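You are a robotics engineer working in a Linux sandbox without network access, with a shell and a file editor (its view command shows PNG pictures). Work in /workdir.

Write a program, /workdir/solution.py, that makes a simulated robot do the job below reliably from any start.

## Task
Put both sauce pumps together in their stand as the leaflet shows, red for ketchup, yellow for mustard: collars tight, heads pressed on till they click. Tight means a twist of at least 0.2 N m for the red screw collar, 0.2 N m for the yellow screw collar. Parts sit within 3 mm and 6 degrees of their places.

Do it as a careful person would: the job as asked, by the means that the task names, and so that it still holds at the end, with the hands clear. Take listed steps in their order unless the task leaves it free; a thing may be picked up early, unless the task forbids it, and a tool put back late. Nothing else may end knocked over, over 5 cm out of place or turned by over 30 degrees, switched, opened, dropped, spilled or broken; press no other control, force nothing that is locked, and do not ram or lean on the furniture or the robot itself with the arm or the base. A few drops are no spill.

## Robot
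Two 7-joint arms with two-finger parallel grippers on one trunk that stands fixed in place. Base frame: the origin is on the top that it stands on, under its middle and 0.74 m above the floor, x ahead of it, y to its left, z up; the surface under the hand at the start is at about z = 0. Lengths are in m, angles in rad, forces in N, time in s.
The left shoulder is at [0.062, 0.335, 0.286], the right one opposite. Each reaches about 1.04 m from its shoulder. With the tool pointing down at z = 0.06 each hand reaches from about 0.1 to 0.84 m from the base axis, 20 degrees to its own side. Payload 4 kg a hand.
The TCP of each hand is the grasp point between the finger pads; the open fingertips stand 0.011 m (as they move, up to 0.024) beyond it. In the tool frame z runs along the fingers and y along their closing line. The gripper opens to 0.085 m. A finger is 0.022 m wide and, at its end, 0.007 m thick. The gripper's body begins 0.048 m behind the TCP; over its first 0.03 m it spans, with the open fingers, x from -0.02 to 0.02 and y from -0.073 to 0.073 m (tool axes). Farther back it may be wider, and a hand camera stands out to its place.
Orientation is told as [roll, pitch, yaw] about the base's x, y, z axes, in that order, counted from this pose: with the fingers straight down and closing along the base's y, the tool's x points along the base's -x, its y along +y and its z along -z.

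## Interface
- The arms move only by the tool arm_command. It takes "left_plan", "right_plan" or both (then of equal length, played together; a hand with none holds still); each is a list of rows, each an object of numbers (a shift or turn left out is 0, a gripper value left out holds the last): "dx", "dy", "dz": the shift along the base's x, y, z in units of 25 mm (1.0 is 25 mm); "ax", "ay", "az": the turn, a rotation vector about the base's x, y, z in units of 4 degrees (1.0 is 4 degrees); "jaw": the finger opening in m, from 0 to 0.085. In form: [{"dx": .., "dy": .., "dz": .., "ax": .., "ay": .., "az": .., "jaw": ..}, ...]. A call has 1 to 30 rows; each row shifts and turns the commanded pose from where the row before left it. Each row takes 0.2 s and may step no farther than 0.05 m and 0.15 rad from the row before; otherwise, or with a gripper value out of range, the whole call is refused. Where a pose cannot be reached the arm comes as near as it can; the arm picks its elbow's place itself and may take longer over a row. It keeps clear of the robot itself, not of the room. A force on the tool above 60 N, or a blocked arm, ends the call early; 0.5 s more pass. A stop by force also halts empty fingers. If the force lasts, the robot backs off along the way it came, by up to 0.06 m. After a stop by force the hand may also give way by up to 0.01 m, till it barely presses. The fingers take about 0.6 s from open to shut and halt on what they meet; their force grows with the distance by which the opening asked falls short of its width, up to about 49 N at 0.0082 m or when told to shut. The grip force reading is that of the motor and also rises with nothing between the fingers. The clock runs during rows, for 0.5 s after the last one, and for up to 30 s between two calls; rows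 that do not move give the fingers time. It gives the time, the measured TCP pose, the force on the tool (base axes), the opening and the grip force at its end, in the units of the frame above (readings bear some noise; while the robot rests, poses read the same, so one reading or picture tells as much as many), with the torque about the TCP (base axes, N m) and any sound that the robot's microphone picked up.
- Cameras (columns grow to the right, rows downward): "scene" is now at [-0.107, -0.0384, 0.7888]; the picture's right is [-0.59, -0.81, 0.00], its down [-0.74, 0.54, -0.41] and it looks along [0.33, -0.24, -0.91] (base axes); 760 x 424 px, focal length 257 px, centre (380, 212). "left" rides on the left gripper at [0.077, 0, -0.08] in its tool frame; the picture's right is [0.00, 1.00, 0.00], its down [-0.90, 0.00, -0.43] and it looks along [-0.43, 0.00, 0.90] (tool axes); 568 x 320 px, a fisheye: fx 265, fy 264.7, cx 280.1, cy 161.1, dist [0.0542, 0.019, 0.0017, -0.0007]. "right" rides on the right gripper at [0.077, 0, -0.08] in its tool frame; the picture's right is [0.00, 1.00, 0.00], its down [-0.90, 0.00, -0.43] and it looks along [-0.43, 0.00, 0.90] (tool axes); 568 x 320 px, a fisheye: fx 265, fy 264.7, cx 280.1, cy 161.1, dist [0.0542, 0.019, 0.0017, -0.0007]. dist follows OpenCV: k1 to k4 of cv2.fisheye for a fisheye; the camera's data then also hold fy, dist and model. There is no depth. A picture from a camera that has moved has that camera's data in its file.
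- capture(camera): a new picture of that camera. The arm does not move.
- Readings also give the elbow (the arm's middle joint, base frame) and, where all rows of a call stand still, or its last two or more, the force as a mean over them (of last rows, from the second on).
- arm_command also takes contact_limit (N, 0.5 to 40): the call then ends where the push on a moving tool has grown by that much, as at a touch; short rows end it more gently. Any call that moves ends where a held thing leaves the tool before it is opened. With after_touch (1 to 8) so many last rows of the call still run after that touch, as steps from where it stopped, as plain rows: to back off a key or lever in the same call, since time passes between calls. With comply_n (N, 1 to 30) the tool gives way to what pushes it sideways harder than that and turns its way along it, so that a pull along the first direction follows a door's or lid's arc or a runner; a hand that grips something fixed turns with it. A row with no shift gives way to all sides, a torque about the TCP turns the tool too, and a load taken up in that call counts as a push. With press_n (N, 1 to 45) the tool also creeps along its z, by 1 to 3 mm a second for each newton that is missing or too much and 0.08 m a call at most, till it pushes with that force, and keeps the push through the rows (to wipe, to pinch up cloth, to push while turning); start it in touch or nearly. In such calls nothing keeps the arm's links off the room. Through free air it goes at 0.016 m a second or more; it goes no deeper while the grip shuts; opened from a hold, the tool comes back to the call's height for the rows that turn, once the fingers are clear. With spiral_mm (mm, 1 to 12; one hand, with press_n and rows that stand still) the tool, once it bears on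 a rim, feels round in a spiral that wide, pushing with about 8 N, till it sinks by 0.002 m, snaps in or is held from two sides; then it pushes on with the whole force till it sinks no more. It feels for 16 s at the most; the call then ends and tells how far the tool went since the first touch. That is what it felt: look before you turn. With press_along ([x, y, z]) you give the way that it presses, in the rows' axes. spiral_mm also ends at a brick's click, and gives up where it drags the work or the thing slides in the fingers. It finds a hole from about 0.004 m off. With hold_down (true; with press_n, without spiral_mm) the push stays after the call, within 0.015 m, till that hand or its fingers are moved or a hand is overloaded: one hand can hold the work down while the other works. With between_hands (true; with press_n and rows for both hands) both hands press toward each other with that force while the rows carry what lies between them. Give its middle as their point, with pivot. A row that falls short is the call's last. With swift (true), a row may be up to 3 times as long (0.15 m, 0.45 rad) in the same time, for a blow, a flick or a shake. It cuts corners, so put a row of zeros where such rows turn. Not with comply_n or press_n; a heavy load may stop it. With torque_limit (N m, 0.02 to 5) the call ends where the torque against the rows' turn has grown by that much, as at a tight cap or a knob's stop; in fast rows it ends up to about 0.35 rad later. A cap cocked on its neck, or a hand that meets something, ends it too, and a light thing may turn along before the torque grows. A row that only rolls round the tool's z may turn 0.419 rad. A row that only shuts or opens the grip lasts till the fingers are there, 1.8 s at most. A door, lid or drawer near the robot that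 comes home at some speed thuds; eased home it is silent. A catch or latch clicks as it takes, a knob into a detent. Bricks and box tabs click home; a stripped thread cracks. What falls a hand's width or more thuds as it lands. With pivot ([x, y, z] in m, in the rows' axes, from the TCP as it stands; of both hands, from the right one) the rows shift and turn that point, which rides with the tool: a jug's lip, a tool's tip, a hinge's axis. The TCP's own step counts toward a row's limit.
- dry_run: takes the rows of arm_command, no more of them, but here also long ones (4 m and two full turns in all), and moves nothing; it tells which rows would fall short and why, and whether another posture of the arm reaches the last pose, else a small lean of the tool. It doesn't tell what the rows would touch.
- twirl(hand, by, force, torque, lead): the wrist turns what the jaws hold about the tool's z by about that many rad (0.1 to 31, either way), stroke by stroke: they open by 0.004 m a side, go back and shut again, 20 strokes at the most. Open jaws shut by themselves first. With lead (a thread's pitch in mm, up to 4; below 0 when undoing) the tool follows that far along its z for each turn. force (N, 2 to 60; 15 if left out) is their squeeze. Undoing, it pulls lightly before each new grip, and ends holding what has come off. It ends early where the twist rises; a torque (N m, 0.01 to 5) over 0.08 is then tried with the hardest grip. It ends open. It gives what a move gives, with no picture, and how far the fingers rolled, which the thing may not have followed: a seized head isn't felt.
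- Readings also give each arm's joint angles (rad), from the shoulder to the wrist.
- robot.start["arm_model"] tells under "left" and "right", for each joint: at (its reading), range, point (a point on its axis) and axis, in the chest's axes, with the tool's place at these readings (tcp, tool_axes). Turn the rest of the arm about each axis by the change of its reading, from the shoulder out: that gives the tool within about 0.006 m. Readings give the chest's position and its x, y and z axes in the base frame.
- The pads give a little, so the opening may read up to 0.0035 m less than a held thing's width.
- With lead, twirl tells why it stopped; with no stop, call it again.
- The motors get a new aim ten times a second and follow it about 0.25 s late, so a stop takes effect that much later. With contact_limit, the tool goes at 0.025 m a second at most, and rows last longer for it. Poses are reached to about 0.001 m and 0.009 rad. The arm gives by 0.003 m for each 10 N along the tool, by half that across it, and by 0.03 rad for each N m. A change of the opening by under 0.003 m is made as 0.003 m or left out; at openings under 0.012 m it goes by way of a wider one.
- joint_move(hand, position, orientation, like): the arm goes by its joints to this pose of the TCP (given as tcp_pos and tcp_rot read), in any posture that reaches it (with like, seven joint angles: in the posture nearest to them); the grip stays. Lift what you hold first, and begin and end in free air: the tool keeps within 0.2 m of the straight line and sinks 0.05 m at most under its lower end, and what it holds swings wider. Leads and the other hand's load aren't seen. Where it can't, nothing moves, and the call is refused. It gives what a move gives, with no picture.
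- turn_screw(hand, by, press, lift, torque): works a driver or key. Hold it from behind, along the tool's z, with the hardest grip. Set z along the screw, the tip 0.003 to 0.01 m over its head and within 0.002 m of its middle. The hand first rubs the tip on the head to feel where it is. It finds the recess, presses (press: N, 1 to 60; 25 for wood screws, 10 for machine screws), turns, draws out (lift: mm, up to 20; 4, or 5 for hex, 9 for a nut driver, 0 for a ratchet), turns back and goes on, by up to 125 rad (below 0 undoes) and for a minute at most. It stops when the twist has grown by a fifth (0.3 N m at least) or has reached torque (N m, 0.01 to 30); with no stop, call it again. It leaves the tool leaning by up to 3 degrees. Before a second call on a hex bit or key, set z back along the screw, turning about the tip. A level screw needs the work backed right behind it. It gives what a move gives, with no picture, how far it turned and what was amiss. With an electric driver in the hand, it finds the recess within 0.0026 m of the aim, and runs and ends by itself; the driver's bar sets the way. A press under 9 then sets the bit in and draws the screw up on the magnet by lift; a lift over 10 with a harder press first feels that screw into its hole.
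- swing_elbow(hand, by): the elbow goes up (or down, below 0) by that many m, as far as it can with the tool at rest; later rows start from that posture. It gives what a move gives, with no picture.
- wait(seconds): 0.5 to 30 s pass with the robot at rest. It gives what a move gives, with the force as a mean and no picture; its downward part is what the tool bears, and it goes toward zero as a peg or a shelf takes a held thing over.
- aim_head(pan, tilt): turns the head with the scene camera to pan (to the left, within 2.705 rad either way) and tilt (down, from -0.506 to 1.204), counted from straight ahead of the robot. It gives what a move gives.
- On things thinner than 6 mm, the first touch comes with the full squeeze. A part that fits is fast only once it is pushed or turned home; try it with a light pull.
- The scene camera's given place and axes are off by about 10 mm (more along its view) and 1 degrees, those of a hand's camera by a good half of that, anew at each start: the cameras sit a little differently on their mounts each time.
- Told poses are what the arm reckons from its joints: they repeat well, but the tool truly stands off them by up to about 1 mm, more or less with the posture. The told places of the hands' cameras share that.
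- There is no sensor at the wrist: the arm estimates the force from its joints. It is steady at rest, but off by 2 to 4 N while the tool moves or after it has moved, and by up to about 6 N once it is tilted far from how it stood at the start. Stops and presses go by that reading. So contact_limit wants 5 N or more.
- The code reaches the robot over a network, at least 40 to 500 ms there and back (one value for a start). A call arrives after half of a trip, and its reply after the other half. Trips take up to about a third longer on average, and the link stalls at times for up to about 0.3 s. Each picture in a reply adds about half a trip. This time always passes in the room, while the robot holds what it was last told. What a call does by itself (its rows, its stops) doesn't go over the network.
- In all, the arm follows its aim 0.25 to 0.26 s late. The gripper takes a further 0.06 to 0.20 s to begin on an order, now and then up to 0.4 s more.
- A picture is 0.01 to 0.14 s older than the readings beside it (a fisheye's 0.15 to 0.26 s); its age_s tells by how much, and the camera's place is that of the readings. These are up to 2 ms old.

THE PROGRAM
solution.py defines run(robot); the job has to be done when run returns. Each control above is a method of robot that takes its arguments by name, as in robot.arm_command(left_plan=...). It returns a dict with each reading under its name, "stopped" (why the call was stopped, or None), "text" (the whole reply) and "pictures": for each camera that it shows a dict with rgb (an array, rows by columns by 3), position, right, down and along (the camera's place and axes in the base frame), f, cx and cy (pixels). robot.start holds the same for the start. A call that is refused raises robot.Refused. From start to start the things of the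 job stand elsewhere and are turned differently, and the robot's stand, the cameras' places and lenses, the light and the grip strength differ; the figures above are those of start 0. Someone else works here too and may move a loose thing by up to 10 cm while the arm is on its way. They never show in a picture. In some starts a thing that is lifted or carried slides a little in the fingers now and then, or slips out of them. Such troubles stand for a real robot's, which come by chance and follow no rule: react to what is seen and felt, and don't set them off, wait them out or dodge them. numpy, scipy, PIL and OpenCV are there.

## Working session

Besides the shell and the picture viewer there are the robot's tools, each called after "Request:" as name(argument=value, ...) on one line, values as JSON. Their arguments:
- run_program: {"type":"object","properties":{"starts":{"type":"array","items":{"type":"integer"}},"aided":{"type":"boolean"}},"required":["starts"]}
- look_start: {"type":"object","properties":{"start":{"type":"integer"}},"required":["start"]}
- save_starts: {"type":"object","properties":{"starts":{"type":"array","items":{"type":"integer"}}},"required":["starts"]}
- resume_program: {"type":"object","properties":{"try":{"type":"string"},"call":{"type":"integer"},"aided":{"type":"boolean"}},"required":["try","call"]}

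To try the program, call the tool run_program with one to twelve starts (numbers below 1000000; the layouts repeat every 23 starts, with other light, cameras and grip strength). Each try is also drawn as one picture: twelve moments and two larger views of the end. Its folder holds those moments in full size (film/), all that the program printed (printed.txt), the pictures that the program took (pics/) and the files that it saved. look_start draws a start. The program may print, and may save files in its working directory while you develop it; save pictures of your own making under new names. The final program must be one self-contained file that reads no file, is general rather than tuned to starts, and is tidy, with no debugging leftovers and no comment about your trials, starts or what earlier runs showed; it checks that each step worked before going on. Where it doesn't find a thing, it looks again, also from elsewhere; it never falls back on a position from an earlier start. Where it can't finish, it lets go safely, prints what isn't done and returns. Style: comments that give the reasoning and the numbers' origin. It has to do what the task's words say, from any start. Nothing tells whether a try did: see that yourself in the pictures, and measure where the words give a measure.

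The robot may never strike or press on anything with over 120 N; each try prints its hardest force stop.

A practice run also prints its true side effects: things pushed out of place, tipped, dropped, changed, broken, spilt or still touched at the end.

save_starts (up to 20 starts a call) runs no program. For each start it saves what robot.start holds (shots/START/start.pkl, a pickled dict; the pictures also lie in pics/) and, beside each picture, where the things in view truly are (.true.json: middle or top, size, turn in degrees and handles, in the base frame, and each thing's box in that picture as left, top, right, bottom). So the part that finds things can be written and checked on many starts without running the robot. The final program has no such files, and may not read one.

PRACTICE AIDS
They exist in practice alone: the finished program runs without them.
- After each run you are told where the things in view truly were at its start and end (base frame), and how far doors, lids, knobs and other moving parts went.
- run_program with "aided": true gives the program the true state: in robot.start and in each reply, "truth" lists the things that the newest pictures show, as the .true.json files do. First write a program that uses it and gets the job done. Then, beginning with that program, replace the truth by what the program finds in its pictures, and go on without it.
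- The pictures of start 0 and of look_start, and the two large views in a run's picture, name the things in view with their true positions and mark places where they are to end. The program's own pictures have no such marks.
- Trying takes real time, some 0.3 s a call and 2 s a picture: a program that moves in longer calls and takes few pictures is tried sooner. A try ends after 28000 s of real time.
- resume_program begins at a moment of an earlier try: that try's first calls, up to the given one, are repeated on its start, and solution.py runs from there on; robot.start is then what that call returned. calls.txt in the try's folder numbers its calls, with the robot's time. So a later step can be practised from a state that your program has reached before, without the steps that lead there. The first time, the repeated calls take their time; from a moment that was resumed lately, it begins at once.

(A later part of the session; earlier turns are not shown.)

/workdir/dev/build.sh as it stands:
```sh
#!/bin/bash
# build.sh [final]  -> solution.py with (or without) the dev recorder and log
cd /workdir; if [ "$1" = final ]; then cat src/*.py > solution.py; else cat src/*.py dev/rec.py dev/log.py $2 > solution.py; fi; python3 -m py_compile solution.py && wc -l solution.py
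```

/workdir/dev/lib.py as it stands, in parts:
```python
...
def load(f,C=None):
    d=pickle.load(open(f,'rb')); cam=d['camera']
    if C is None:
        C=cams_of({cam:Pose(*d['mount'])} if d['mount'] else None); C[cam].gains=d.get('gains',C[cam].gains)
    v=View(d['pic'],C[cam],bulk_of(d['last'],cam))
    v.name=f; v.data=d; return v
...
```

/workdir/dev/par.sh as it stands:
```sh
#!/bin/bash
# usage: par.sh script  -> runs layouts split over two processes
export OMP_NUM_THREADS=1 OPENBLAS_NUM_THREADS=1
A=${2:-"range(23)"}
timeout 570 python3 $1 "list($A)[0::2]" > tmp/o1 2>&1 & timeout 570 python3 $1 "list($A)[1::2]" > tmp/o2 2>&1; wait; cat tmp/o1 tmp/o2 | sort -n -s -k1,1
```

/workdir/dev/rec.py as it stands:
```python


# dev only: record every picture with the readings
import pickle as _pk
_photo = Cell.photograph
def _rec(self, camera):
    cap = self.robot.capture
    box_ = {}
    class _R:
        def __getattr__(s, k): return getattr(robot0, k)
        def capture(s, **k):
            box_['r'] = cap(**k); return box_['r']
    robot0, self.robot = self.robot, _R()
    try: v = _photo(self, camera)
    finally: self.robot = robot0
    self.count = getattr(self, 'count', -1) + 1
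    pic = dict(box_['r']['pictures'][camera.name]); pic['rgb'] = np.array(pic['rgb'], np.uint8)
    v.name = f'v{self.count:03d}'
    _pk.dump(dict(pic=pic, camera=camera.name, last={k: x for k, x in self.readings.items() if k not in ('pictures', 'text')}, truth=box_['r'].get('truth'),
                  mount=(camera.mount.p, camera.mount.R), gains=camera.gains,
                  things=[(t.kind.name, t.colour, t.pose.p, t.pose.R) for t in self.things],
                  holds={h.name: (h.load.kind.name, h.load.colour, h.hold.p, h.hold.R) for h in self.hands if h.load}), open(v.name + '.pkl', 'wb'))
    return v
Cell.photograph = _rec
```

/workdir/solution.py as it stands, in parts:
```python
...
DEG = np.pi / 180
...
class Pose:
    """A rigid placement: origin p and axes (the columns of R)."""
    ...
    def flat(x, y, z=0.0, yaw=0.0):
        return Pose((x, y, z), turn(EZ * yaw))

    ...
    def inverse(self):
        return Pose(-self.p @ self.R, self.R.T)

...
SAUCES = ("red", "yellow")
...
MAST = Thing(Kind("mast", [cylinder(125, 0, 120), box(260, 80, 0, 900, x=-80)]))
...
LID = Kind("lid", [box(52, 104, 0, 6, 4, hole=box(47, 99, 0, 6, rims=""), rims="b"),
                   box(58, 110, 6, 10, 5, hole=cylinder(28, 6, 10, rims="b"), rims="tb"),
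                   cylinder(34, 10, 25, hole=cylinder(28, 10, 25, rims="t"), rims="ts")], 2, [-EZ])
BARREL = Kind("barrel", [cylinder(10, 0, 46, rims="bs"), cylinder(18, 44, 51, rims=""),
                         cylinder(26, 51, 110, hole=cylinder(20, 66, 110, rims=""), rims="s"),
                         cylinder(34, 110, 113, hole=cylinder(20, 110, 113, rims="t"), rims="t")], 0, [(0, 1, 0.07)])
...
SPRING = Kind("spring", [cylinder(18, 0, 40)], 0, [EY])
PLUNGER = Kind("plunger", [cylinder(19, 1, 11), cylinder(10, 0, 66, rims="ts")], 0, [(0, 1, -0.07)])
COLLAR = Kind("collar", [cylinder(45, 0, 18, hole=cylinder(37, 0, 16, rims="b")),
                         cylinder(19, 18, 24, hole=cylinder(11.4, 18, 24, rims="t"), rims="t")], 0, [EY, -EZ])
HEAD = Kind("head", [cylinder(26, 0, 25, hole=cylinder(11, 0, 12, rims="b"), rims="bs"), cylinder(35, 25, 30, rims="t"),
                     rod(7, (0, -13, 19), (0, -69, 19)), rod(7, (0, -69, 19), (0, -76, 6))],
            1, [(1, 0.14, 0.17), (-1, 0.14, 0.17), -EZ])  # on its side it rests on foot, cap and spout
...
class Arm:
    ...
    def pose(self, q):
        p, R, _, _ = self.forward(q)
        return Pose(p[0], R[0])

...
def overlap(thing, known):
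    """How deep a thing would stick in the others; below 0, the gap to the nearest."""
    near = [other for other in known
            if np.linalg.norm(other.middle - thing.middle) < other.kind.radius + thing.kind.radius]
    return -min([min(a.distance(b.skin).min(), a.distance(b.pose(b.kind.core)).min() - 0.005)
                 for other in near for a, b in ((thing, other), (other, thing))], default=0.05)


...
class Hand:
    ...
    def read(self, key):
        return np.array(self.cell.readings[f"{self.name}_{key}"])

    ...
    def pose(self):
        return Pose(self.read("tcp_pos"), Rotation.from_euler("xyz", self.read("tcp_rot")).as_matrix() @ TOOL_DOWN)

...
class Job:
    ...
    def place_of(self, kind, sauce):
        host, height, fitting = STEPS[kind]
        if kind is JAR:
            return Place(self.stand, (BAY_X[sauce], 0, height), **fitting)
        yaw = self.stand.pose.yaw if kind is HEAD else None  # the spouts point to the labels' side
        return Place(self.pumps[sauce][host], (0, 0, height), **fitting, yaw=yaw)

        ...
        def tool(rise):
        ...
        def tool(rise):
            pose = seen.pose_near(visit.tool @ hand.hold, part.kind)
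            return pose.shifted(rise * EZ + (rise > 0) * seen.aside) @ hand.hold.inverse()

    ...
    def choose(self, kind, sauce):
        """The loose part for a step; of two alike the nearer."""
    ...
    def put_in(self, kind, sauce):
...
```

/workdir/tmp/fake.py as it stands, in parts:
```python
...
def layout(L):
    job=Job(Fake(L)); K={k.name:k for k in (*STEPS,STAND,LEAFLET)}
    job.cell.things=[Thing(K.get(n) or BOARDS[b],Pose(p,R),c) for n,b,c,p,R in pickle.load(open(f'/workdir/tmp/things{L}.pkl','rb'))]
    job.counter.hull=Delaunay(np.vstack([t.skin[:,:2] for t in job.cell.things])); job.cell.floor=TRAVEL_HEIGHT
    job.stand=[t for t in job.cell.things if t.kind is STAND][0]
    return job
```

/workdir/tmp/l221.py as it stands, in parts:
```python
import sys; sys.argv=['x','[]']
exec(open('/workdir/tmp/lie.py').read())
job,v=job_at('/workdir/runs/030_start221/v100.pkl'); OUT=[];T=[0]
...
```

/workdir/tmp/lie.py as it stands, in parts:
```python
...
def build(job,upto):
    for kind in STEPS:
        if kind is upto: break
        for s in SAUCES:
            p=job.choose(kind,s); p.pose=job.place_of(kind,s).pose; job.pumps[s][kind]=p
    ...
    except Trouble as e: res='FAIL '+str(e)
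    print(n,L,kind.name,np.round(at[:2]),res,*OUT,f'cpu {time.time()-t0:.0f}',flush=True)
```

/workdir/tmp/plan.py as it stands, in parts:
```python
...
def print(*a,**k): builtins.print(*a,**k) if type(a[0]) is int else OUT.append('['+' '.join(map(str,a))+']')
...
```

```bash
cd /workdir && dev/build.sh dev; cut -c1-200 runs/031_start221/log.txt; python3 - <<'E'
import pickle, numpy as np, cv2, glob
fs=sorted(glob.glob('runs/031_start221/v*.pkl')); print(len(fs))
ims=[]
for f in fs[1:13]:
    d=pickle.load(open(f,'rb')); im=np.ascontiguousarray(d['pic']['rgb'][...,::-1])
    cv2.putText(im,f"{f[-8:-4]} t={d['last']['t']:.0f}",(5,20),0,0.6,(0,0,255),2); ims.append(cv2.resize(im,None,fx=.8,fy=.8))
cv2.imwrite('tmp/a.png',np.vstack([np.hstack(ims[i:i+3]) for i in (0,3,6,9)]))
E
```

```text
2728 solution.py
822s #2 v-1 ===== red spring cpu 1
822s #2 v-1  take spring left [448 86 9] lean 5 cost 11 grip 17 open 49
840s #7 v0   review spring True 0.61/33 moved [0.0 0.0 0.0] err[1.4 -1.9 -0.3] tilt 90.0/90
844s #10 v1   review spring True 0.53/63 moved [0.0 0.0 0.0] err[1.4 -1.9 -0.3] tilt 90.0/90
850s #14 v2   review spring True 0.37/66 moved [0.0 0.0 0.0] err[1.4 -1.9 -0.3] tilt 90.0/90
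860s #20 v3   load 0.51/40 moved [0.0 0.0 0.0] [0.0 0.0 0.0] err[0.1 -0.3 -0.4] tilt 90.0/90
860s #20 v3  taken, gap [40.0]
860s #20 v3  leave spring at spring [340 -140 9] lean 15 drop 0
873s #25 v4   load 0.40/39 moved [0.0 0.0 0.0] [0.0 0.0 0.0] err[1.3 -1.0 0.5] tilt 90.1/90
873s #25 v4   host spring 0.06/47 moved [0.0 0.0 0.0] 0.0 err[2.0 -1.0 -13.0] tilt 0.0/90
876s #28 v5   load 0.52/40 moved [0.0 0.0 0.0] [0.0 0.0 0.0] err[1.1 -0.9 0.1] tilt 90.1/90
876s #28 v5   host spring 0.07/58 moved [0.0 0.0 0.0] 0.0 err[2.0 -1.0 4.0] tilt 0.0/90
881s #30 v5     arm_command {'contact_limit': 7} STOP  changed by as much as was asked HEARD None [-0.2 -0.2 0.7]
881s #30 v5   lower True from [-0.2 -0.3 5.1][-0.3 0.4 0.0] M[-0.03 0.29 0.35] to [-1.1 -0.2 0.9] F [-0.2 -0.2 0.7]
886s #33 v5  take spring left [340 -120 9] lean 15 cost 1 grip 21 open 38
896s #38 v6   review spring True 0.15/41 moved [0.0 0.0 0.0] err[4.0 -1.0 -0.3] tilt 90.0/90
900s #41 v7   review spring True 0.14/72 moved [0.0 0.0 0.0] err[4.0 -1.0 -0.3] tilt 90.0/90
907s #45 v8   review spring False 0.11/78 moved [0.0 0.0 0.0] err[4.0 -1.0 -0.3] tilt 90.0/90
907s #45 v8 TROUBLE the spring is not where it was
912s #46 v8 ===== red spring cpu 11
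943s #60 v12 gather 1 wanted; lost | spring [335 -120 9] 90
943s #60 v12  take spring right [335 -120 9] lean 15 cost 2 grip 21 open 38
950s #63 v13   review spring True 0.61/50 moved [0.0 0.0 0.0] err[-0.5 -0.5 -0.3] tilt 90.0/90
954s #66 v14   review spring True 0.57/71 moved [0.0 0.0 0.0] err[-0.5 -0.5 -0.3] tilt 90.0/90
961s #70 v15   review spring True 0.35/77 moved [0.0 0.0 0.0] err[-0.5 -0.5 -0.3] tilt 90.0/90
969s #76 v16   load 0.32/60 moved [0.0 0.0 0.0] [0.0 0.0 0.0] err[0.1 -0.5 0.2] tilt 90.0/90
969s #76 v16  taken, gap [18.4]
969s #76 v16  leave spring at barrel [462 -37 69] lean 75 drop 37
982s #82 v17   load 0.30/52 moved [0.0 0.0 0.0] [0.0 0.0 0.0] err[-0.3 0.0 -0.2] tilt 0.2/180
982s #82 v17   host barrel 0.71/50 moved [-1.1 -0.4 0.0] 0.0 err[0.5 -1.8 -0.6] tilt 0.0/0
986s #85 v18   load 0.27/55 moved [0.0 0.0 0.0] [0.0 0.0 0.0] err[0.1 -0.3 -1.0] tilt 0.2/180
986s #85 v18   host barrel 0.70/17 moved [-0.4 0.0 -0.1] 0.4 err[1.3 -1.3 -0.7] tilt 0.0/0
993s #88 v18   lower True from [-0.1 0.3 25.8][-0.2 -0.0 -0.0] M[-0.13 0.28 -0.13] to [-0.0 0.6 -0.1] F [-0.9 1.5 -0.5]
1009s #97 v19   host barrel 0.96/56 moved [-0.9 0.4 0.1] -0.2 err[-0.3 0.2 -0.5] tilt 0.2/0
1009s #97 v19   in bore spring
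20
```

View /workdir/tmp/a.png

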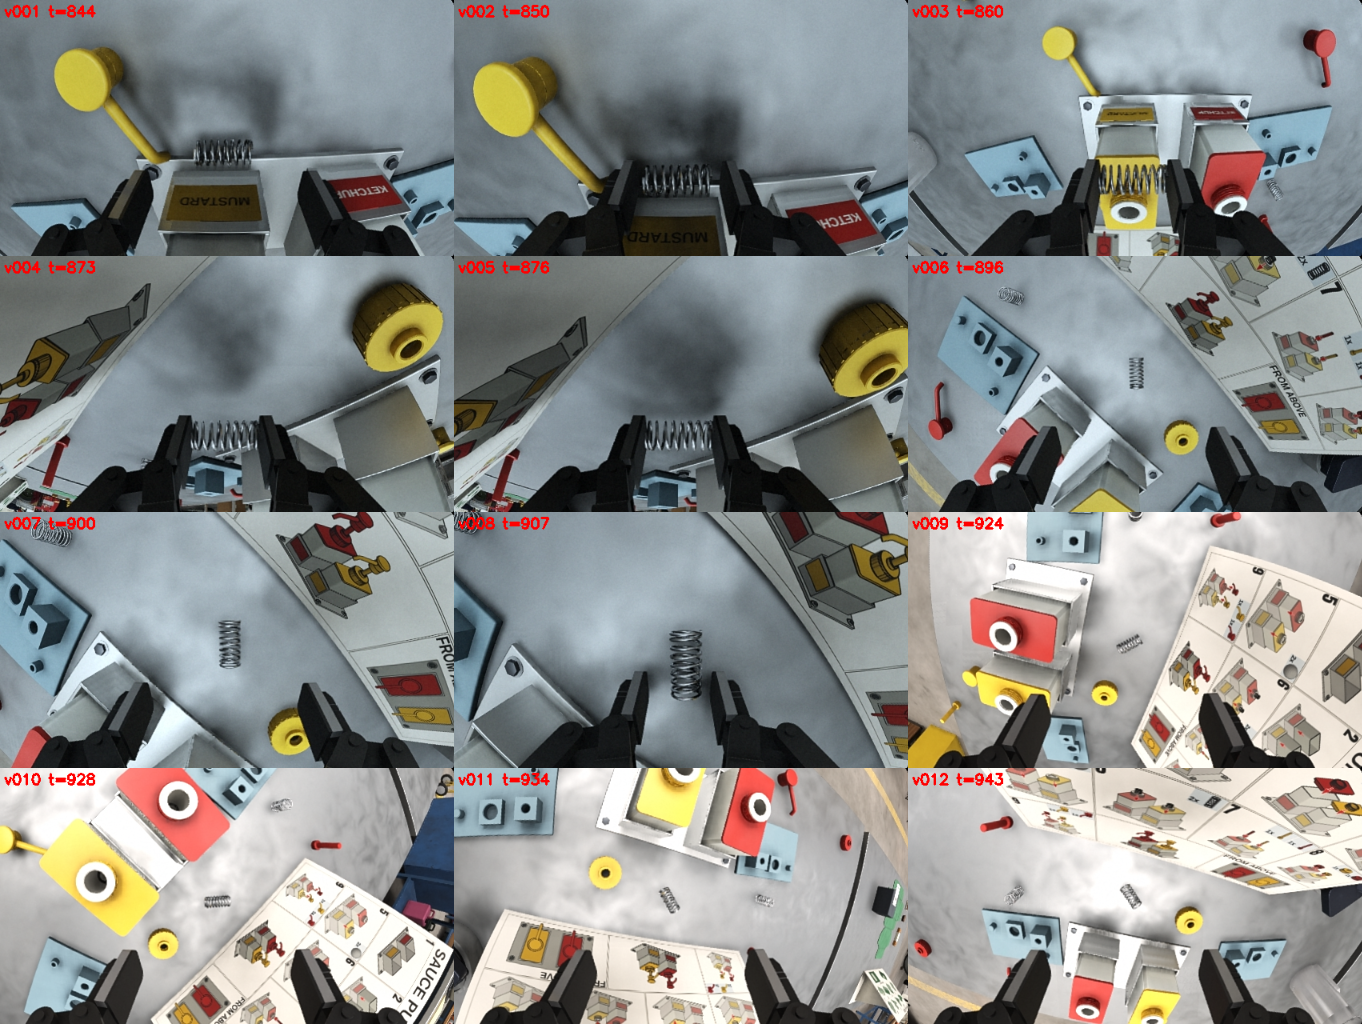

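```bash
cd /workdir; cat > tmp/mc.py <<'E'
# a part lands in a random rest between its start and the stand (or is shifted upright by <=10 cm): does the planner cope?
import sys; ARG=sys.argv[1]; sys.argv=['x','[]']
exec(open('/workdir/tmp/lie.py').read())
Job.drag=lambda self,v,way:(setattr(v.part,'pose',way[-1]@v.grip.tool.inverse()),OUT.append('drag'))
KINDS=[LID,BARREL,SPRING,PLUNGER,COLLAR,HEAD]
def case(n):
    rng=np.random.default_rng(n); L=int(rng.integers(23)); job=layout(L)
    job.counter.search_nearby=lambda:None
    kind=KINDS[n%len(KINDS)]; sauce=SAUCES[rng.integers(2)]; build(job,kind)
    if sauce=='yellow':
        p=job.choose(kind,'red'); p.pose=job.place_of(kind,'red').pose; job.pumps['red'][kind]=p
    part=job.choose(kind,sauce)
    for t in job.loose:
        if t is not part and overlap(t,job.built)>-.002: job.cell.things.remove(t)
    others=[MAST,*(h.base for h in job.cell.hands),*(t for t in job.cell.things if t is not part)]; home=part.middle*[1,1,0]
    rest=kind.rests[rng.integers(1,len(kind.rests))]
    while True:
        s=rng.choice([0,rng.random()]); xy=home*(1-s)+s*job.stand.pose.p+rng.normal(0,.04,3)
        part.pose=Pose.flat(*xy[:2],0,rng.uniform(0,6.3))@rest
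        if overlap(part,others)<0: break
    return job,L,kind,sauce,part
for n in eval(ARG):
    OUT=[]; T=[0]; job,L,kind,sauce,part=case(n); mid=part.middle; tilt=part.pose.tilt/DEG
    near=max((t for t in job.cell.things if t is not part),key=lambda t:overlap(part,[t])); gap=-overlap(part,[near])*1000
    job.choose=lambda k,s,part=part:part
    t0=time.time()
    try: job.put_in(kind,sauce); res='OK'
    except Trouble as e: res='FAIL '+str(e)
    print(n,L,kind.name,np.round(mid[:2]*1000),f'tilt {tilt:.0f} reach {min(np.linalg.norm((h.arm.shoulder-mid)[:2]) for h in job.cell.hands):.2f} {near}@{gap:.0f}',res,*OUT,f'cpu {time.time()-t0:.0f}',flush=True)
E
(OMP_NUM_THREADS=1 OPENBLAS_NUM_THREADS=1 timeout 560 python3 tmp/mc.py "range(0,300)" > tmp/o1 2>&1 &  OMP_NUM_THREADS=1 OPENBLAS_NUM_THREADS=1 timeout 560 python3 tmp/mc.py "range(300,600)" > tmp/o2 2>&1; wait); cat tmp/o1 tmp/o2 | awk '{k=$3; n[k]++; if ($0 ~ /FAIL/) f[k]++} END{for(k in n) print k, f[k]+0, "/", n[k]}'; cat tmp/o1 tmp/o2 | grep -v " OK " | cut -c1-200
```

```text
barrel 4 / 46
lid 6 / 46
plunger 0 / 46
spring 0 / 46
head 0 / 45
collar 1 / 46
12 14 lid [807. -89.] tilt 180 reach 0.78 leaflet@50 FAIL no hand can move the red lid cpu 2
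18 20 lid [1098.  316.] tilt 180 reach 1.04 leaflet@50 FAIL no hand can move the red lid cpu 0
40 12 collar [ 543. -107.] tilt 90 reach 0.53 stand@5 FAIL no hand can move the yellow collar cpu 1
43 11 barrel [ 426. -138.] tilt 86 reach 0.41 stand@4 FAIL no hand can move the barrel cpu 2
54 7 lid [ 917. -260.] tilt 180 reach 0.86 leaflet@50 FAIL no hand can move the red lid cpu 0
90 15 lid [ 946. -360.] tilt 180 reach 0.89 leaflet@50 FAIL no hand can move the red lid cpu 0
108 0 lid [ 875. -270.] tilt 180 reach 0.82 leaflet@50 FAIL the yellow lid can't be put there as it is held lidR15(c16)(g5)~HO cpu 1
324 11 lid [ 888. -253.] tilt 180 reach 0.83 leaflet@50 FAIL no hand can move the red lid cpu 0
343 0 barrel [1086. -165.] tilt 86 reach 1.04 leaflet@50 FAIL no hand can move the barrel cpu 0
361 16 barrel [ 524. -222.] tilt 86 reach 0.48 stand@5 FAIL no hand can move the barrel cpu 2
421 3 barrel [551.  18.] tilt 86 reach 0.58 red collar@1 FAIL no hand can move the barrel cpu 2
```

```bash
cd /workdir && (OMP_NUM_THREADS=1 OPENBLAS_NUM_THREADS=1 dev/par.sh tmp/plan.py "[1,3,7,9,10,14,18,22]" | grep -v "Warning\|h=v.hand" | cut -c1-150); dev/build.sh dev; cp -r src tmp/src_032
```

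```text
1 barL>aside jarR30(g5)>30 jarR(c6) lidR15(g4)>15 lidR15(g4)>15 barR barR balR balR sprR15(g4)>15 sprR pluL4(g26)>90 pluL colR15(g4)>15 colR heaR heaL
3 barR>aside jarR15>15 jarL lidR lidL barL barR balR balR sprL sprR pluR pluR colR colL heaL heaL travel 155 cpu 31
7 barL>aside jarL jarR15>15 lidR30(g7)>30 lidR barR barR15>15 balR balR sprR sprR pluR15>15 pluR colR15(g4)>15 colR heaR heaL travel 149 cpu 34
9 barL18>aside jarR jarR15(c4)(g5)>15 lidR15(g4)>15 lidL barL barL balR balR sprR sprR pluR pluL colL15(g4)>15 colL heaR15>15 heaR travel 172 cpu 52
10 barR>aside pluR45(c14)(g10)>aside>45 jarR15>15 jarR lidR30(g7)>30 lidR15(g4)>15 barR barR15>15 balR balR sprR sprR pluR pluR colR colR11 heaR heaR 
14 barL>aside jarL jarR lidR15(g4)>15 lidR15(g4)>15 barR barR balR balR sprR sprR pluR pluL colR30(g7)>30 colR heaR heaR travel 146 cpu 93
18 sprR(c4)>aside jarL jarR15(g20)>15 lidR15(g4)>15 lidR15(g4)>15 barR barR balR balR sprR sprR15(g4)>15 pluR pluR colR colR heaR heaL travel 158 cpu 
22 pluL15(c4)>aside>15 jarR30(g5)>30 jarR15>15 lidR45(c6)(g11)>aside>45 lidR lidR barR barR balR balR sprR sprR pluR pluR colR15(g4)>15 colR heaR heaR
2728 solution.py
```

Request:
run_program(starts=[233,234,235,236,237,238,239,240,241,242,243,244])

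```text
start 233: the program ran to its end; ended at 1450 s after 845 calls; force stops 0; side effects: none; picture: runs/032_start233/film.png
truly, at the start (base frame, m): sauce jar middle [0.294, -0.386, 0.05], turned -172.0 degrees; red jar lid middle [0.598, -0.379, 0.013], turned 163.0 degrees; pump barrel middle [0.389, -0.365, 0.057], turned 174.0 degrees; valve ball middle [0.422, -0.134, 0.027], turned 81.0 degrees; pump spring middle [0.649, -0.152, 0.02], turned -33.0 degrees; red plunger middle [0.356, 0.096, 0.033], turned 62.0 degrees; sauce jar middle [0.474, 0.531, 0.05], turned -6.0 degrees; yellow jar lid middle [0.547, 0.39, 0.013], turned 53.0 degrees; pump barrel middle [0.443, 0.088, 0.063], turned -40.0 degrees; valve ball middle [0.369, 0.247, 0.027], turned 67.0 degrees; pump spring middle [0.573, 0.191, 0.02], turned 35.0 degrees; yellow plunger middle [0.338, 0.143, 0.033], turned 103.0 degrees; red screw collar middle [0.585, -0.008, 0.012], turned -53.0 degrees; red pump head middle [0.522, -0.144, 0.015], turned -57.0 degrees; yellow screw collar middle [0.386, 0.502, 0.012], turned 43.0 degrees; yellow pump head middle [0.61, 0.088, 0.015], turned 56.0 degrees
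truly, at the end (base frame, m): sauce jar middle [0.45, -0.003, 0.056], turned -90.0 degrees; red jar lid middle [0.45, -0.003, 0.112], turned -91.0 degrees; red plunger middle [0.45, -0.003, 0.142], turned 36.0 degrees; sauce jar middle [0.449, 0.102, 0.056], turned -89.0 degrees; yellow jar lid middle [0.449, 0.102, 0.112], turned 90.0 degrees; yellow plunger middle [0.45, 0.102, 0.142], turned 77.0 degrees; red screw collar middle [0.45, -0.003, 0.125], turned -54.0 degrees; red pump head middle [0.48, -0.003, 0.179], turned 89.0 degrees; yellow screw collar middle [0.449, 0.102, 0.125], turned -4.0 degrees; yellow pump head middle [0.48, 0.102, 0.178], turned 90.0 degrees
yellow collar: the yellow collar is not where it was
red pump: done
yellow pump: done

start 234: the program ran to its end; ended at 1640 s after 864 calls; force stops 0; side effects: none; picture: runs/032_start234/film.png
truly, at the start (base frame, m): sauce jar middle [0.888, -0.403, 0.05], turned -25.0 degrees; red jar lid middle [0.831, -0.227, 0.013], turned 54.0 degrees; pump barrel middle [0.734, -0.024, 0.057], turned -115.0 degrees; valve ball middle [0.568, -0.214, 0.027], turned 145.0 degrees; pump spring middle [0.662, -0.251, 0.03], turned 86.0 degrees; red plunger middle [0.599, 0.064, 0.033], turned 83.0 degrees; sauce jar middle [0.071, 0.127, 0.05], turned -67.0 degrees; yellow jar lid middle [0.3, 0.327, 0.013], turned 152.0 degrees; pump barrel middle [0.169, 0.002, 0.057], turned -94.0 degrees; valve ball middle [0.329, 0.074, 0.027], turned 137.0 degrees; pump spring middle [0.335, -0.103, 0.02], turned 54.0 degrees; yellow plunger middle [0.385, 0.17, 0.033], turned 16.0 degrees; red screw collar middle [0.718, -0.41, 0.012], turned 122.0 degrees; red pump head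 middle [0.704, -0.106, 0.015], turned 16.0 degrees; yellow screw collar middle [0.383, 0.253, 0.012], turned 36.0 degrees; yellow pump head middle [0.473, 0.152, 0.015], turned -76.0 degrees
truly, at the end (base frame, m): sauce jar middle [0.458, -0.032, 0.056], turned -45.0 degrees; red jar lid middle [0.531, -0.108, 0.112], turned 135.0 degrees; valve ball middle [0.531, -0.109, 0.073], turned 169.0 degrees; pump spring middle [0.457, -0.032, 0.089], turned 113.0 degrees; red plunger middle [0.531, -0.109, 0.142], turned 66.0 degrees; sauce jar middle [0.532, -0.108, 0.056], turned 136.0 degrees; yellow jar lid middle [0.458, -0.032, 0.112], turned 135.0 degrees; pump barrel middle [0.458, -0.032, 0.07], turned -142.0 degrees; valve ball middle [0.458, -0.032, 0.073], turned -138.0 degrees; pump spring middle [0.531, -0.109, 0.089], turned 22.0 degrees; yellow plunger middle [0.458, -0.032, 0.142], turned -11.0 degrees; red screw collar middle [0.531, -0.108, 0.125], turned 148.0 degrees; red pump head middle [0.553, -0.087, 0.178], turned 134.0 degrees; yellow screw collar middle [0.458, -0.032, 0.125], turned 4.0 degrees; yellow pump head middle [0.479, -0.01, 0.178], turned 136.0 degrees
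red pump: done
yellow pump: done

start 235: the program ran to its end; ended at 1485 s after 838 calls; force stops 0; side effects: none; picture: runs/032_start235/film.png
truly, at the start (base frame, m): sauce jar middle [0.814, -0.326, 0.05], turned -166.0 degrees; red jar lid middle [0.867, -0.197, 0.013], turned -53.0 degrees; pump barrel middle [0.6, 0.035, 0.057], turned -113.0 degrees; valve ball middle [0.552, -0.301, 0.027], turned 126.0 degrees; pump spring middle [0.721, -0.031, 0.02], turned 169.0 degrees; red plunger middle [0.666, -0.157, 0.033], turned -63.0 degrees; sauce jar middle [0.158, 0.14, 0.05], turned 103.0 degrees; yellow jar lid middle [0.246, 0.359, 0.013], turned 171.0 degrees; pump barrel middle [0.222, 0.028, 0.057], turned 142.0 degrees; valve ball middle [0.376, 0.061, 0.027], turned 129.0 degrees; pump spring middle [0.528, 0.169, 0.02], turned 84.0 degrees; yellow plunger middle [0.405, -0.016, 0.039], turned -107.0 degrees; red screw collar middle [0.609, -0.122, 0.019], turned -11.0 degrees; red pump head middle [0.672, -0.284, 0.015], turned 13.0 degrees; yellow screw collar middle [0.275, 0.228, 0.012], turned 177.0 degrees; yellow pump head middle [0.406, 0.201, 0.015], turned -16.0 degrees
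truly, at the end (base frame, m): sauce jar middle [0.458, -0.035, 0.056], turned -45.0 degrees; red jar lid middle [0.532, -0.108, 0.112], turned -44.0 degrees; red plunger middle [0.532, -0.108, 0.142], turned -41.0 degrees; sauce jar middle [0.532, -0.107, 0.056], turned -44.0 degrees; yellow jar lid middle [0.458, -0.035, 0.112], turned 134.0 degrees; yellow plunger middle [0.457, -0.035, 0.142], turned -113.0 degrees; red screw collar middle [0.532, -0.108, 0.125], turned 4.0 degrees; red pump head middle [0.554, -0.086, 0.179], turned 134.0 degrees; yellow screw collar middle [0.458, -0.035, 0.125], turned 178.0 degrees; yellow pump head middle [0.479, -0.014, 0.179], turned 135.0 degrees
yellow collar: the yellow collar is not where it was
red pump: done
yellow pump: done

start 236: the program ran to its end; ended at 1388 s after 842 calls; force stops 0; side effects: none; picture: runs/032_start236/film.png
truly, at the start (base frame, m): sauce jar middle [0.751, -0.443, 0.05], turned 23.0 degrees; red jar lid middle [0.854, -0.2, 0.013], turned -117.0 degrees; pump barrel middle [0.556, 0.084, 0.057], turned 80.0 degrees; valve ball middle [0.609, -0.243, 0.027], turned 138.0 degrees; pump spring middle [0.69, -0.155, 0.02], turned 10.0 degrees; red plunger middle [0.795, -0.285, 0.033], turned -48.0 degrees; sauce jar middle [0.111, 0.138, 0.05], turned 127.0 degrees; yellow jar lid middle [0.423, 0.11, 0.013], turned -137.0 degrees; pump barrel middle [0.311, 0.056, 0.067], turned 108.0 degrees; valve ball middle [0.357, 0.013, 0.027], turned 137.0 degrees; pump spring middle [0.224, 0.119, 0.02], turned -158.0 degrees; yellow plunger middle [0.177, 0.006, 0.033], turned 98.0 degrees; red screw collar middle [0.658, -0.043, 0.012], turned 144.0 degrees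; red pump head middle [0.395, -0.167, 0.015], turned -5.0 degrees; yellow screw collar middle [0.369, 0.236, 0.012], turned 45.0 degrees; yellow pump head middle [0.489, 0.2, 0.015], turned 58.0 degrees
truly, at the end (base frame, m): sauce jar middle [0.458, -0.034, 0.056], turned -44.0 degrees; red jar lid middle [0.532, -0.107, 0.112], turned -46.0 degrees; pump barrel middle [0.532, -0.107, 0.071], turned 69.0 degrees; red plunger middle [0.532, -0.107, 0.142], turned -58.0 degrees; sauce jar middle [0.532, -0.107, 0.056], turned -45.0 degrees; yellow jar lid middle [0.458, -0.034, 0.112], turned 136.0 degrees; pump barrel middle [0.458, -0.034, 0.071], turned 94.0 degrees; valve ball middle [0.532, -0.107, 0.073], turned -165.0 degrees; pump spring middle [0.458, -0.035, 0.089], turned 114.0 degrees; yellow plunger middle [0.458, -0.034, 0.142], turned 62.0 degrees; red screw collar middle [0.532, -0.107, 0.125], turned 135.0 degrees; red pump head middle [0.554, -0.085, 0.178], turned 135.0 degrees; yellow screw collar middle [0.458, -0.034, 0.125], turned 5.0 degrees; yellow pump head middle [0.479, -0.012, 0.178], turned 136.0 degrees
red lid: the red lid is not where it was
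red pump: done
yellow pump: done

start 237: the program ran to its end; ended at 1589 s after 921 calls; force stops 0; side effects: none; picture: runs/032_start237/film.png
truly, at the start (base frame, m): sauce jar middle [0.737, -0.483, 0.05], turned -44.0 degrees; red jar lid middle [0.873, -0.247, 0.013], turned 47.0 degrees; pump barrel middle [0.461, -0.048, 0.063], turned 37.0 degrees; pump spring middle [0.685, -0.062, 0.02], turned 51.0 degrees; red plunger middle [0.76, -0.295, 0.033], turned -20.0 degrees; sauce jar middle [0.207, -0.105, 0.05], turned 166.0 degrees; yellow jar lid middle [0.17, 0.195, 0.013], turned -68.0 degrees; pump barrel middle [0.228, 0.334, 0.057], turned -112.0 degrees; valve ball middle [0.402, 0.111, 0.027], turned 158.0 degrees; pump spring middle [0.476, -0.202, 0.02], turned -151.0 degrees; yellow plunger middle [0.299, 0.068, 0.043], turned 176.0 degrees; red screw collar middle [0.816, -0.35, 0.012], turned 25.0 degrees; red pump head middle [0.73, -0.154, 0.015], turned 161.0 degrees; yellow screw collar middle [0.57, 0.083, 0.012], turned -44.0 degrees; yellow pump head middle [0.42, 0.245, 0.015], turned -41.0 degrees; leaflet middle [0.387, -0.367, 0.133], turned 141.0 degrees
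truly, at the end (base frame, m): sauce jar middle [0.458, -0.032, 0.056], turned -45.0 degrees; red jar lid middle [0.532, -0.109, 0.112], turned 134.0 degrees; sauce jar middle [0.532, -0.109, 0.056], turned 135.0 degrees; yellow jar lid middle [0.458, -0.033, 0.112], turned 134.0 degrees; yellow plunger middle [0.458, -0.033, 0.142], turned 147.0 degrees; red screw collar middle [0.532, -0.109, 0.125], turned 83.0 degrees; red pump head middle [0.553, -0.087, 0.179], turned 135.0 degrees; yellow screw collar middle [0.458, -0.033, 0.125], turned -46.0 degrees; yellow pump head middle [0.48, -0.011, 0.177], turned 135.0 degrees
red jar: the jar is not where it was
red pump: done
yellow pump: done

start 238: the program ran to its end; ended at 1527 s after 871 calls; force stops 0; side effects: none; picture: runs/032_start238/film.png
truly, at the start (base frame, m): sauce jar middle [0.996, 0.105, 0.05], turned 56.0 degrees; red jar lid middle [0.846, 0.201, 0.013], turned -90.0 degrees; pump barrel middle [0.431, 0.305, 0.057], turned -157.0 degrees; pump spring middle [0.914, 0.272, 0.02], turned 113.0 degrees; red plunger middle [0.956, 0.332, 0.033], turned -27.0 degrees; sauce jar middle [0.055, 0.188, 0.05], turned 164.0 degrees; yellow jar lid middle [0.269, 0.232, 0.013], turned 84.0 degrees; pump barrel middle [0.588, 0.022, 0.057], turned 66.0 degrees; valve ball middle [0.35, 0.147, 0.027], turned -173.0 degrees; pump spring middle [0.329, 0.006, 0.02], turned -148.0 degrees; yellow plunger middle [0.171, 0.31, 0.033], turned -162.0 degrees; red screw collar middle [0.733, 0.206, 0.012], turned 153.0 degrees; red pump head middle [0.679, 0.321, 0.015], turned -39.0 degrees; yellow screw collar middle [0.497, 0.034, 0.012], turned 170.0 degrees; yellow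 pump head middle [0.563, 0.24, 0.015], turned 71.0 degrees; drying board middle [0.304, 0.111, 0.02], turned -173.0 degrees
truly, at the end (base frame, m): sauce jar middle [0.602, 0.149, 0.056], turned 0.0 degrees; red jar lid middle [0.602, 0.149, 0.112], turned 0.0 degrees; red plunger middle [0.602, 0.149, 0.142], turned 39.0 degrees; sauce jar middle [0.498, 0.15, 0.056], turned 1.0 degrees; yellow jar lid middle [0.498, 0.15, 0.112], turned 0.0 degrees; yellow plunger middle [0.497, 0.15, 0.142], turned 157.0 degrees; red screw collar middle [0.602, 0.149, 0.125], turned 117.0 degrees; red pump head middle [0.6, 0.18, 0.177], turned -178.0 degrees; yellow screw collar middle [0.498, 0.15, 0.125], turned 174.0 degrees; yellow pump head middle [0.497, 0.181, 0.179], turned -180.0 degrees
red pump: done
yellow pump: done

start 239: the program ran to its end; ended at 2173 s after 1183 calls; force stops 0; side effects: none; picture: runs/032_start239/film.png
truly, at the start (base frame, m): sauce jar middle [0.696, -0.413, 0.05], turned 121.0 degrees; red jar lid middle [0.828, -0.33, 0.013], turned 37.0 degrees; pump barrel middle [0.515, -0.043, 0.06], turned -92.0 degrees; valve ball middle [0.612, -0.182, 0.027], turned 131.0 degrees; pump spring middle [0.474, -0.257, 0.02], turned 178.0 degrees; red plunger middle [0.597, 0.033, 0.033], turned 60.0 degrees; sauce jar middle [0.159, 0.249, 0.05], turned 165.0 degrees; yellow jar lid middle [0.374, 0.285, 0.013], turned 104.0 degrees; pump barrel middle [0.286, -0.058, 0.057], turned -134.0 degrees; valve ball middle [0.338, 0.11, 0.027], turned 133.0 degrees; pump spring middle [0.299, 0.18, 0.03], turned -59.0 degrees; yellow plunger middle [0.549, 0.181, 0.033], turned 150.0 degrees; red screw collar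 middle [0.697, -0.073, 0.012], turned -179.0 degrees; red pump head middle [0.795, -0.206, 0.015], turned -65.0 degrees; yellow screw collar middle [0.442, 0.196, 0.012], turned -55.0 degrees; yellow pump head middle [0.532, 0.077, 0.015], turned -44.0 degrees
truly, at the end (base frame, m): sauce jar middle [0.531, -0.107, 0.056], turned 135.0 degrees; red jar lid middle [0.531, -0.107, 0.112], turned 134.0 degrees; red plunger middle [0.531, -0.107, 0.142], turned 95.0 degrees; sauce jar middle [0.458, -0.033, 0.056], turned 135.0 degrees; yellow jar lid middle [0.458, -0.033, 0.112], turned 134.0 degrees; yellow plunger middle [0.457, -0.033, 0.142], turned 121.0 degrees; red screw collar middle [0.531, -0.107, 0.125], turned 142.0 degrees; red pump head middle [0.552, -0.085, 0.179], turned 135.0 degrees; yellow screw collar middle [0.458, -0.033, 0.125], turned -83.0 degrees; yellow pump head middle [0.478, -0.011, 0.178], turned 135.0 degrees
red jar: the barrel lies otherwise than it seemed from afar
red jar: the jar slipped out of the fingers
yellow jar: joint_move was refused: it found no way there; nothing moved
red lid: the red lid is not where it was
red barrel: the barrel is not where it was
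yellow ball: the ball is not where it was
red plunger: the red plunger slipped out of the fingers
red head: the red head slipped out of the fingers
red pump: done
yellow pump: done

start 240: the program ran to its end; ended at 1467 s after 908 calls; force stops 0; side effects: none; picture: runs/032_start240/film.png
truly, at the start (base frame, m): sauce jar middle [0.779, -0.167, 0.05], turned 146.0 degrees; red jar lid middle [0.915, -0.384, 0.013], turned -144.0 degrees; pump barrel middle [0.8, -0.344, 0.057], turned -71.0 degrees; valve ball middle [0.635, -0.175, 0.027], turned 132.0 degrees; pump spring middle [0.521, -0.262, 0.02], turned -85.0 degrees; red plunger middle [0.573, -0.092, 0.039], turned 38.0 degrees; sauce jar middle [0.138, -0.071, 0.05], turned 77.0 degrees; yellow jar lid middle [0.191, 0.271, 0.013], turned 91.0 degrees; pump barrel middle [0.494, -0.075, 0.063], turned -91.0 degrees; valve ball middle [0.321, 0.077, 0.027], turned 133.0 degrees; pump spring middle [0.345, -0.111, 0.02], turned -68.0 degrees; yellow plunger middle [0.381, 0.267, 0.033], turned -74.0 degrees; red screw collar middle [0.665, -0.046, 0.012], turned -23.0 degrees; red pump head middle [0.565, 0.077, 0.015], turned -73.0 degrees; yellow screw collar middle [0.374, -0.029, 0.016], turned -122.0 degrees; yellow pump head middle [0.425, 0.153, 0.015], turned -133.0 degrees
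truly, at the end (base frame, m): sauce jar middle [0.531, -0.108, 0.056], turned 136.0 degrees; red jar lid middle [0.531, -0.108, 0.112], turned -45.0 degrees; valve ball middle [0.531, -0.108, 0.073], turned 80.0 degrees; pump spring middle [0.457, -0.034, 0.089], turned -60.0 degrees; red plunger middle [0.531, -0.107, 0.142], turned 61.0 degrees; sauce jar middle [0.457, -0.034, 0.056], turned -45.0 degrees; yellow jar lid middle [0.456, -0.034, 0.112], turned 134.0 degrees; valve ball middle [0.456, -0.034, 0.073], turned -52.0 degrees; yellow plunger middle [0.456, -0.034, 0.142], turned -94.0 degrees; red screw collar middle [0.531, -0.108, 0.125], turned -34.0 degrees; red pump head middle [0.553, -0.086, 0.18], turned 135.0 degrees; yellow screw collar middle [0.456, -0.034, 0.125], turned -160.0 degrees; yellow pump head middle [0.478, -0.012, 0.179], turned 135.0 degrees
red jar: the jar is not where it was
red pump: done
yellow pump: done

start 241: the program ran to its end; ended at 1502 s after 972 calls; force stops 0; side effects: none; picture: runs/032_start241/film.png
truly, at the start (base frame, m): sauce jar middle [0.758, -0.38, 0.05], turned -87.0 degrees; red jar lid middle [0.922, -0.232, 0.013], turned -152.0 degrees; pump barrel middle [0.612, -0.147, 0.057], turned 110.0 degrees; valve ball middle [0.566, -0.212, 0.027], turned 140.0 degrees; pump spring middle [0.639, -0.196, 0.02], turned 160.0 degrees; red plunger middle [0.7, -0.104, 0.033], turned 10.0 degrees; sauce jar middle [0.111, 0.155, 0.05], turned 148.0 degrees; yellow jar lid middle [0.316, 0.312, 0.013], turned -44.0 degrees; pump barrel middle [0.439, -0.2, 0.057], turned -34.0 degrees; valve ball middle [0.312, 0.015, 0.027], turned 118.0 degrees; pump spring middle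 [0.374, 0.122, 0.02], turned 19.0 degrees; yellow plunger middle [0.533, 0.107, 0.033], turned 152.0 degrees; red screw collar middle [0.808, -0.118, 0.012], turned 80.0 degrees; red pump head middle [0.642, -0.055, 0.015], turned 169.0 degrees; yellow screw collar middle [0.572, 0.062, 0.012], turned -104.0 degrees; yellow pump head middle [0.478, 0.176, 0.015], turned -142.0 degrees
truly, at the end (base frame, m): sauce jar middle [0.531, -0.109, 0.056], turned -45.0 degrees; red jar lid middle [0.532, -0.108, 0.112], turned -45.0 degrees; pump barrel middle [0.532, -0.109, 0.07], turned 122.0 degrees; valve ball middle [0.532, -0.109, 0.073], turned -173.0 degrees; pump spring middle [0.532, -0.109, 0.089], turned -177.0 degrees; red plunger middle [0.532, -0.109, 0.142], turned 10.0 degrees; sauce jar middle [0.458, -0.035, 0.056], turned -45.0 degrees; yellow jar lid middle [0.458, -0.035, 0.112], turned -46.0 degrees; pump barrel middle [0.458, -0.034, 0.07], turned -6.0 degrees; valve ball middle [0.458, -0.034, 0.073], turned 107.0 degrees; pump spring middle [0.457, -0.034, 0.089], turned -9.0 degrees; yellow plunger middle [0.458, -0.035, 0.142], turned 151.0 degrees; red screw collar middle [0.532, -0.108, 0.125], turned 73.0 degrees; red pump head middle [0.554, -0.088, 0.178], turned 134.0 degrees; yellow screw collar middle [0.458, -0.035, 0.125], turned -124.0 degrees; yellow pump head middle [0.479, -0.013, 0.179], turned 135.0 degrees
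red pump: done
yellow pump: done

start 242: the program ran to its end; ended at 1576 s after 872 calls; force stops 0; side effects: none; picture: runs/032_start242/film.png
truly, at the start (base frame, m): sauce jar middle [0.207, -0.357, 0.05], turned -152.0 degrees; red jar lid middle [0.589, -0.53, 0.013], turned 160.0 degrees; pump barrel middle [0.586, -0.387, 0.057], turned 49.0 degrees; valve ball middle [0.413, -0.243, 0.027], turned 86.0 degrees; pump spring middle [0.421, -0.433, 0.02], turned -87.0 degrees; red plunger middle [0.317, -0.077, 0.033], turned -74.0 degrees; sauce jar middle [0.319, 0.356, 0.05], turned -4.0 degrees; yellow jar lid middle [0.57, 0.403, 0.013], turned 142.0 degrees; pump barrel middle [0.354, 0.166, 0.057], turned -23.0 degrees; valve ball middle [0.533, 0.128, 0.027], turned 96.0 degrees; pump spring middle [0.445, 0.272, 0.009], turned 7.0 degrees; yellow plunger middle [0.334, 0.072, 0.033], turned -68.0 degrees; red screw collar middle [0.331, -0.156, 0.012], turned -116.0 degrees; red pump head middle [0.557, -0.288, 0.015], turned 121.0 degrees; yellow screw collar middle [0.461, -0.097, 0.018], turned 123.0 degrees; yellow pump head middle [0.62, 0.097, 0.015], turned 27.0 degrees
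truly, at the end (base frame, m): sauce jar middle [0.449, -0.103, 0.056], turned -90.0 degrees; red jar lid middle [0.45, -0.103, 0.112], turned -91.0 degrees; red plunger middle [0.449, -0.104, 0.142], turned -86.0 degrees; sauce jar middle [0.449, 0.002, 0.056], turned -90.0 degrees; yellow jar lid middle [0.449, 0.002, 0.112], turned 89.0 degrees; red screw collar middle [0.45, -0.103, 0.125], turned -116.0 degrees; red pump head middle [0.48, -0.103, 0.179], turned 91.0 degrees; yellow screw collar middle [0.449, 0.002, 0.125], turned 102.0 degrees; yellow pump head middle [0.48, 0.003, 0.179], turned 90.0 degrees
red pump: done
yellow pump: done

start 243: the program ran to its end; ended at 2012 s after 997 calls; force stops 0; side effects: none; picture: runs/032_start243/film.png
truly, at the start (base frame, m): sauce jar middle [0.028, -0.11, 0.05], turned 107.0 degrees; red jar lid middle [-0.042, -0.213, 0.013], turned 100.0 degrees; pump barrel middle [0.287, -0.085, 0.023], turned 121.0 degrees; valve ball middle [0.26, -0.116, 0.027], turned 2.0 degrees; pump spring middle [0.349, -0.288, 0.02], turned -49.0 degrees; red plunger middle [0.254, 0.011, 0.033], turned -56.0 degrees; sauce jar middle [0.882, -0.054, 0.05], turned -165.0 degrees; yellow jar lid middle [0.908, -0.181, 0.013], turned 105.0 degrees; pump barrel middle [0.538, -0.02, 0.057], turned -99.0 degrees; pump spring middle [0.556, -0.25, 0.02], turned -90.0 degrees; yellow plunger middle [0.468, -0.289, 0.033], turned 143.0 degrees; red screw collar middle [0.211, -0.151, 0.019], turned -107.0 degrees; red pump head middle [0.193, -0.291, 0.015], turned 77.0 degrees; yellow screw collar middle [0.694, -0.027, 0.012], turned 180.0 degrees; yellow pump head middle [0.725, -0.298, 0.015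], turned -138.0 degrees; leaflet middle [0.373, 0.156, 0.133], turned 0.0 degrees
truly, at the end (base frame, m): sauce jar middle [0.501, -0.151, 0.056], turned -180.0 degrees; red jar lid middle [0.398, -0.15, 0.112], turned -1.0 degrees; red plunger middle [0.398, -0.149, 0.142], turned -86.0 degrees; sauce jar middle [0.398, -0.15, 0.056], turned 0.0 degrees; yellow jar lid middle [0.501, -0.151, 0.112], turned 179.0 degrees; yellow plunger middle [0.501, -0.151, 0.142], turned 168.0 degrees; red screw collar middle [0.398, -0.15, 0.125], turned -105.0 degrees; red pump head middle [0.398, -0.18, 0.178], turned 0.0 degrees; yellow screw collar middle [0.501, -0.151, 0.125], turned 156.0 degrees; yellow pump head middle [0.501, -0.182, 0.177], turned 0.0 degrees
red jar: the jar is not where it was
red jar: the jar is not where it was
red pump: done
yellow pump: done

start 244: the program ran to its end; ended at 1634 s after 931 calls; force stops 0; side effects: none; picture: runs/032_start244/film.png
truly, at the start (base frame, m): sauce jar middle [0.667, -0.245, 0.05], turned 145.0 degrees; red jar lid middle [0.777, -0.153, 0.013], turned -63.0 degrees; pump barrel middle [0.336, -0.147, 0.057], turned 40.0 degrees; valve ball middle [0.539, -0.095, 0.027], turned 144.0 degrees; pump spring middle [0.498, -0.224, 0.02], turned -156.0 degrees; red plunger middle [0.438, -0.325, 0.033], turned 73.0 degrees; sauce jar middle [0.359, 0.237, 0.05], turned 156.0 degrees; yellow jar lid middle [0.219, 0.359, 0.013], turned 147.0 degrees; pump barrel middle [0.429, 0.011, 0.063], turned 115.0 degrees; valve ball middle [0.258, 0.14, 0.027], turned 148.0 degrees; pump spring middle [0.491, 0.094, 0.02], turned -95.0 degrees; yellow plunger middle [0.407, 0.329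, 0.033], turned -79.0 degrees; red screw collar middle [0.872, -0.266, 0.012], turned 164.0 degrees; red pump head middle [0.666, -0.061, 0.015], turned -9.0 degrees; yellow screw collar middle [0.274, -0.03, 0.012], turned -94.0 degrees; yellow pump head middle [0.428, 0.157, 0.015], turned -19.0 degrees
truly, at the end (base frame, m): sauce jar middle [0.387, 0.035, 0.056], turned -45.0 degrees; red jar lid middle [0.462, -0.037, 0.112], turned -46.0 degrees; pump barrel middle [0.388, 0.036, 0.07], turned 58.0 degrees; red plunger middle [0.462, -0.037, 0.142], turned 121.0 degrees; sauce jar middle [0.462, -0.037, 0.056], turned 135.0 degrees; yellow jar lid middle [0.388, 0.036, 0.112], turned 134.0 degrees; pump barrel middle [0.462, -0.037, 0.071], turned 128.0 degrees; yellow plunger middle [0.388, 0.035, 0.142], turned -136.0 degrees; red screw collar middle [0.462, -0.037, 0.125], turned -123.0 degrees; red pump head middle [0.484, -0.015, 0.178], turned 135.0 degrees; yellow screw collar middle [0.388, 0.036, 0.125], turned -109.0 degrees; yellow pump head middle [0.409, 0.057, 0.179], turned 135.0 degrees
yellow ball: the spring is not where it was
red pump: done
yellow pump: done
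```

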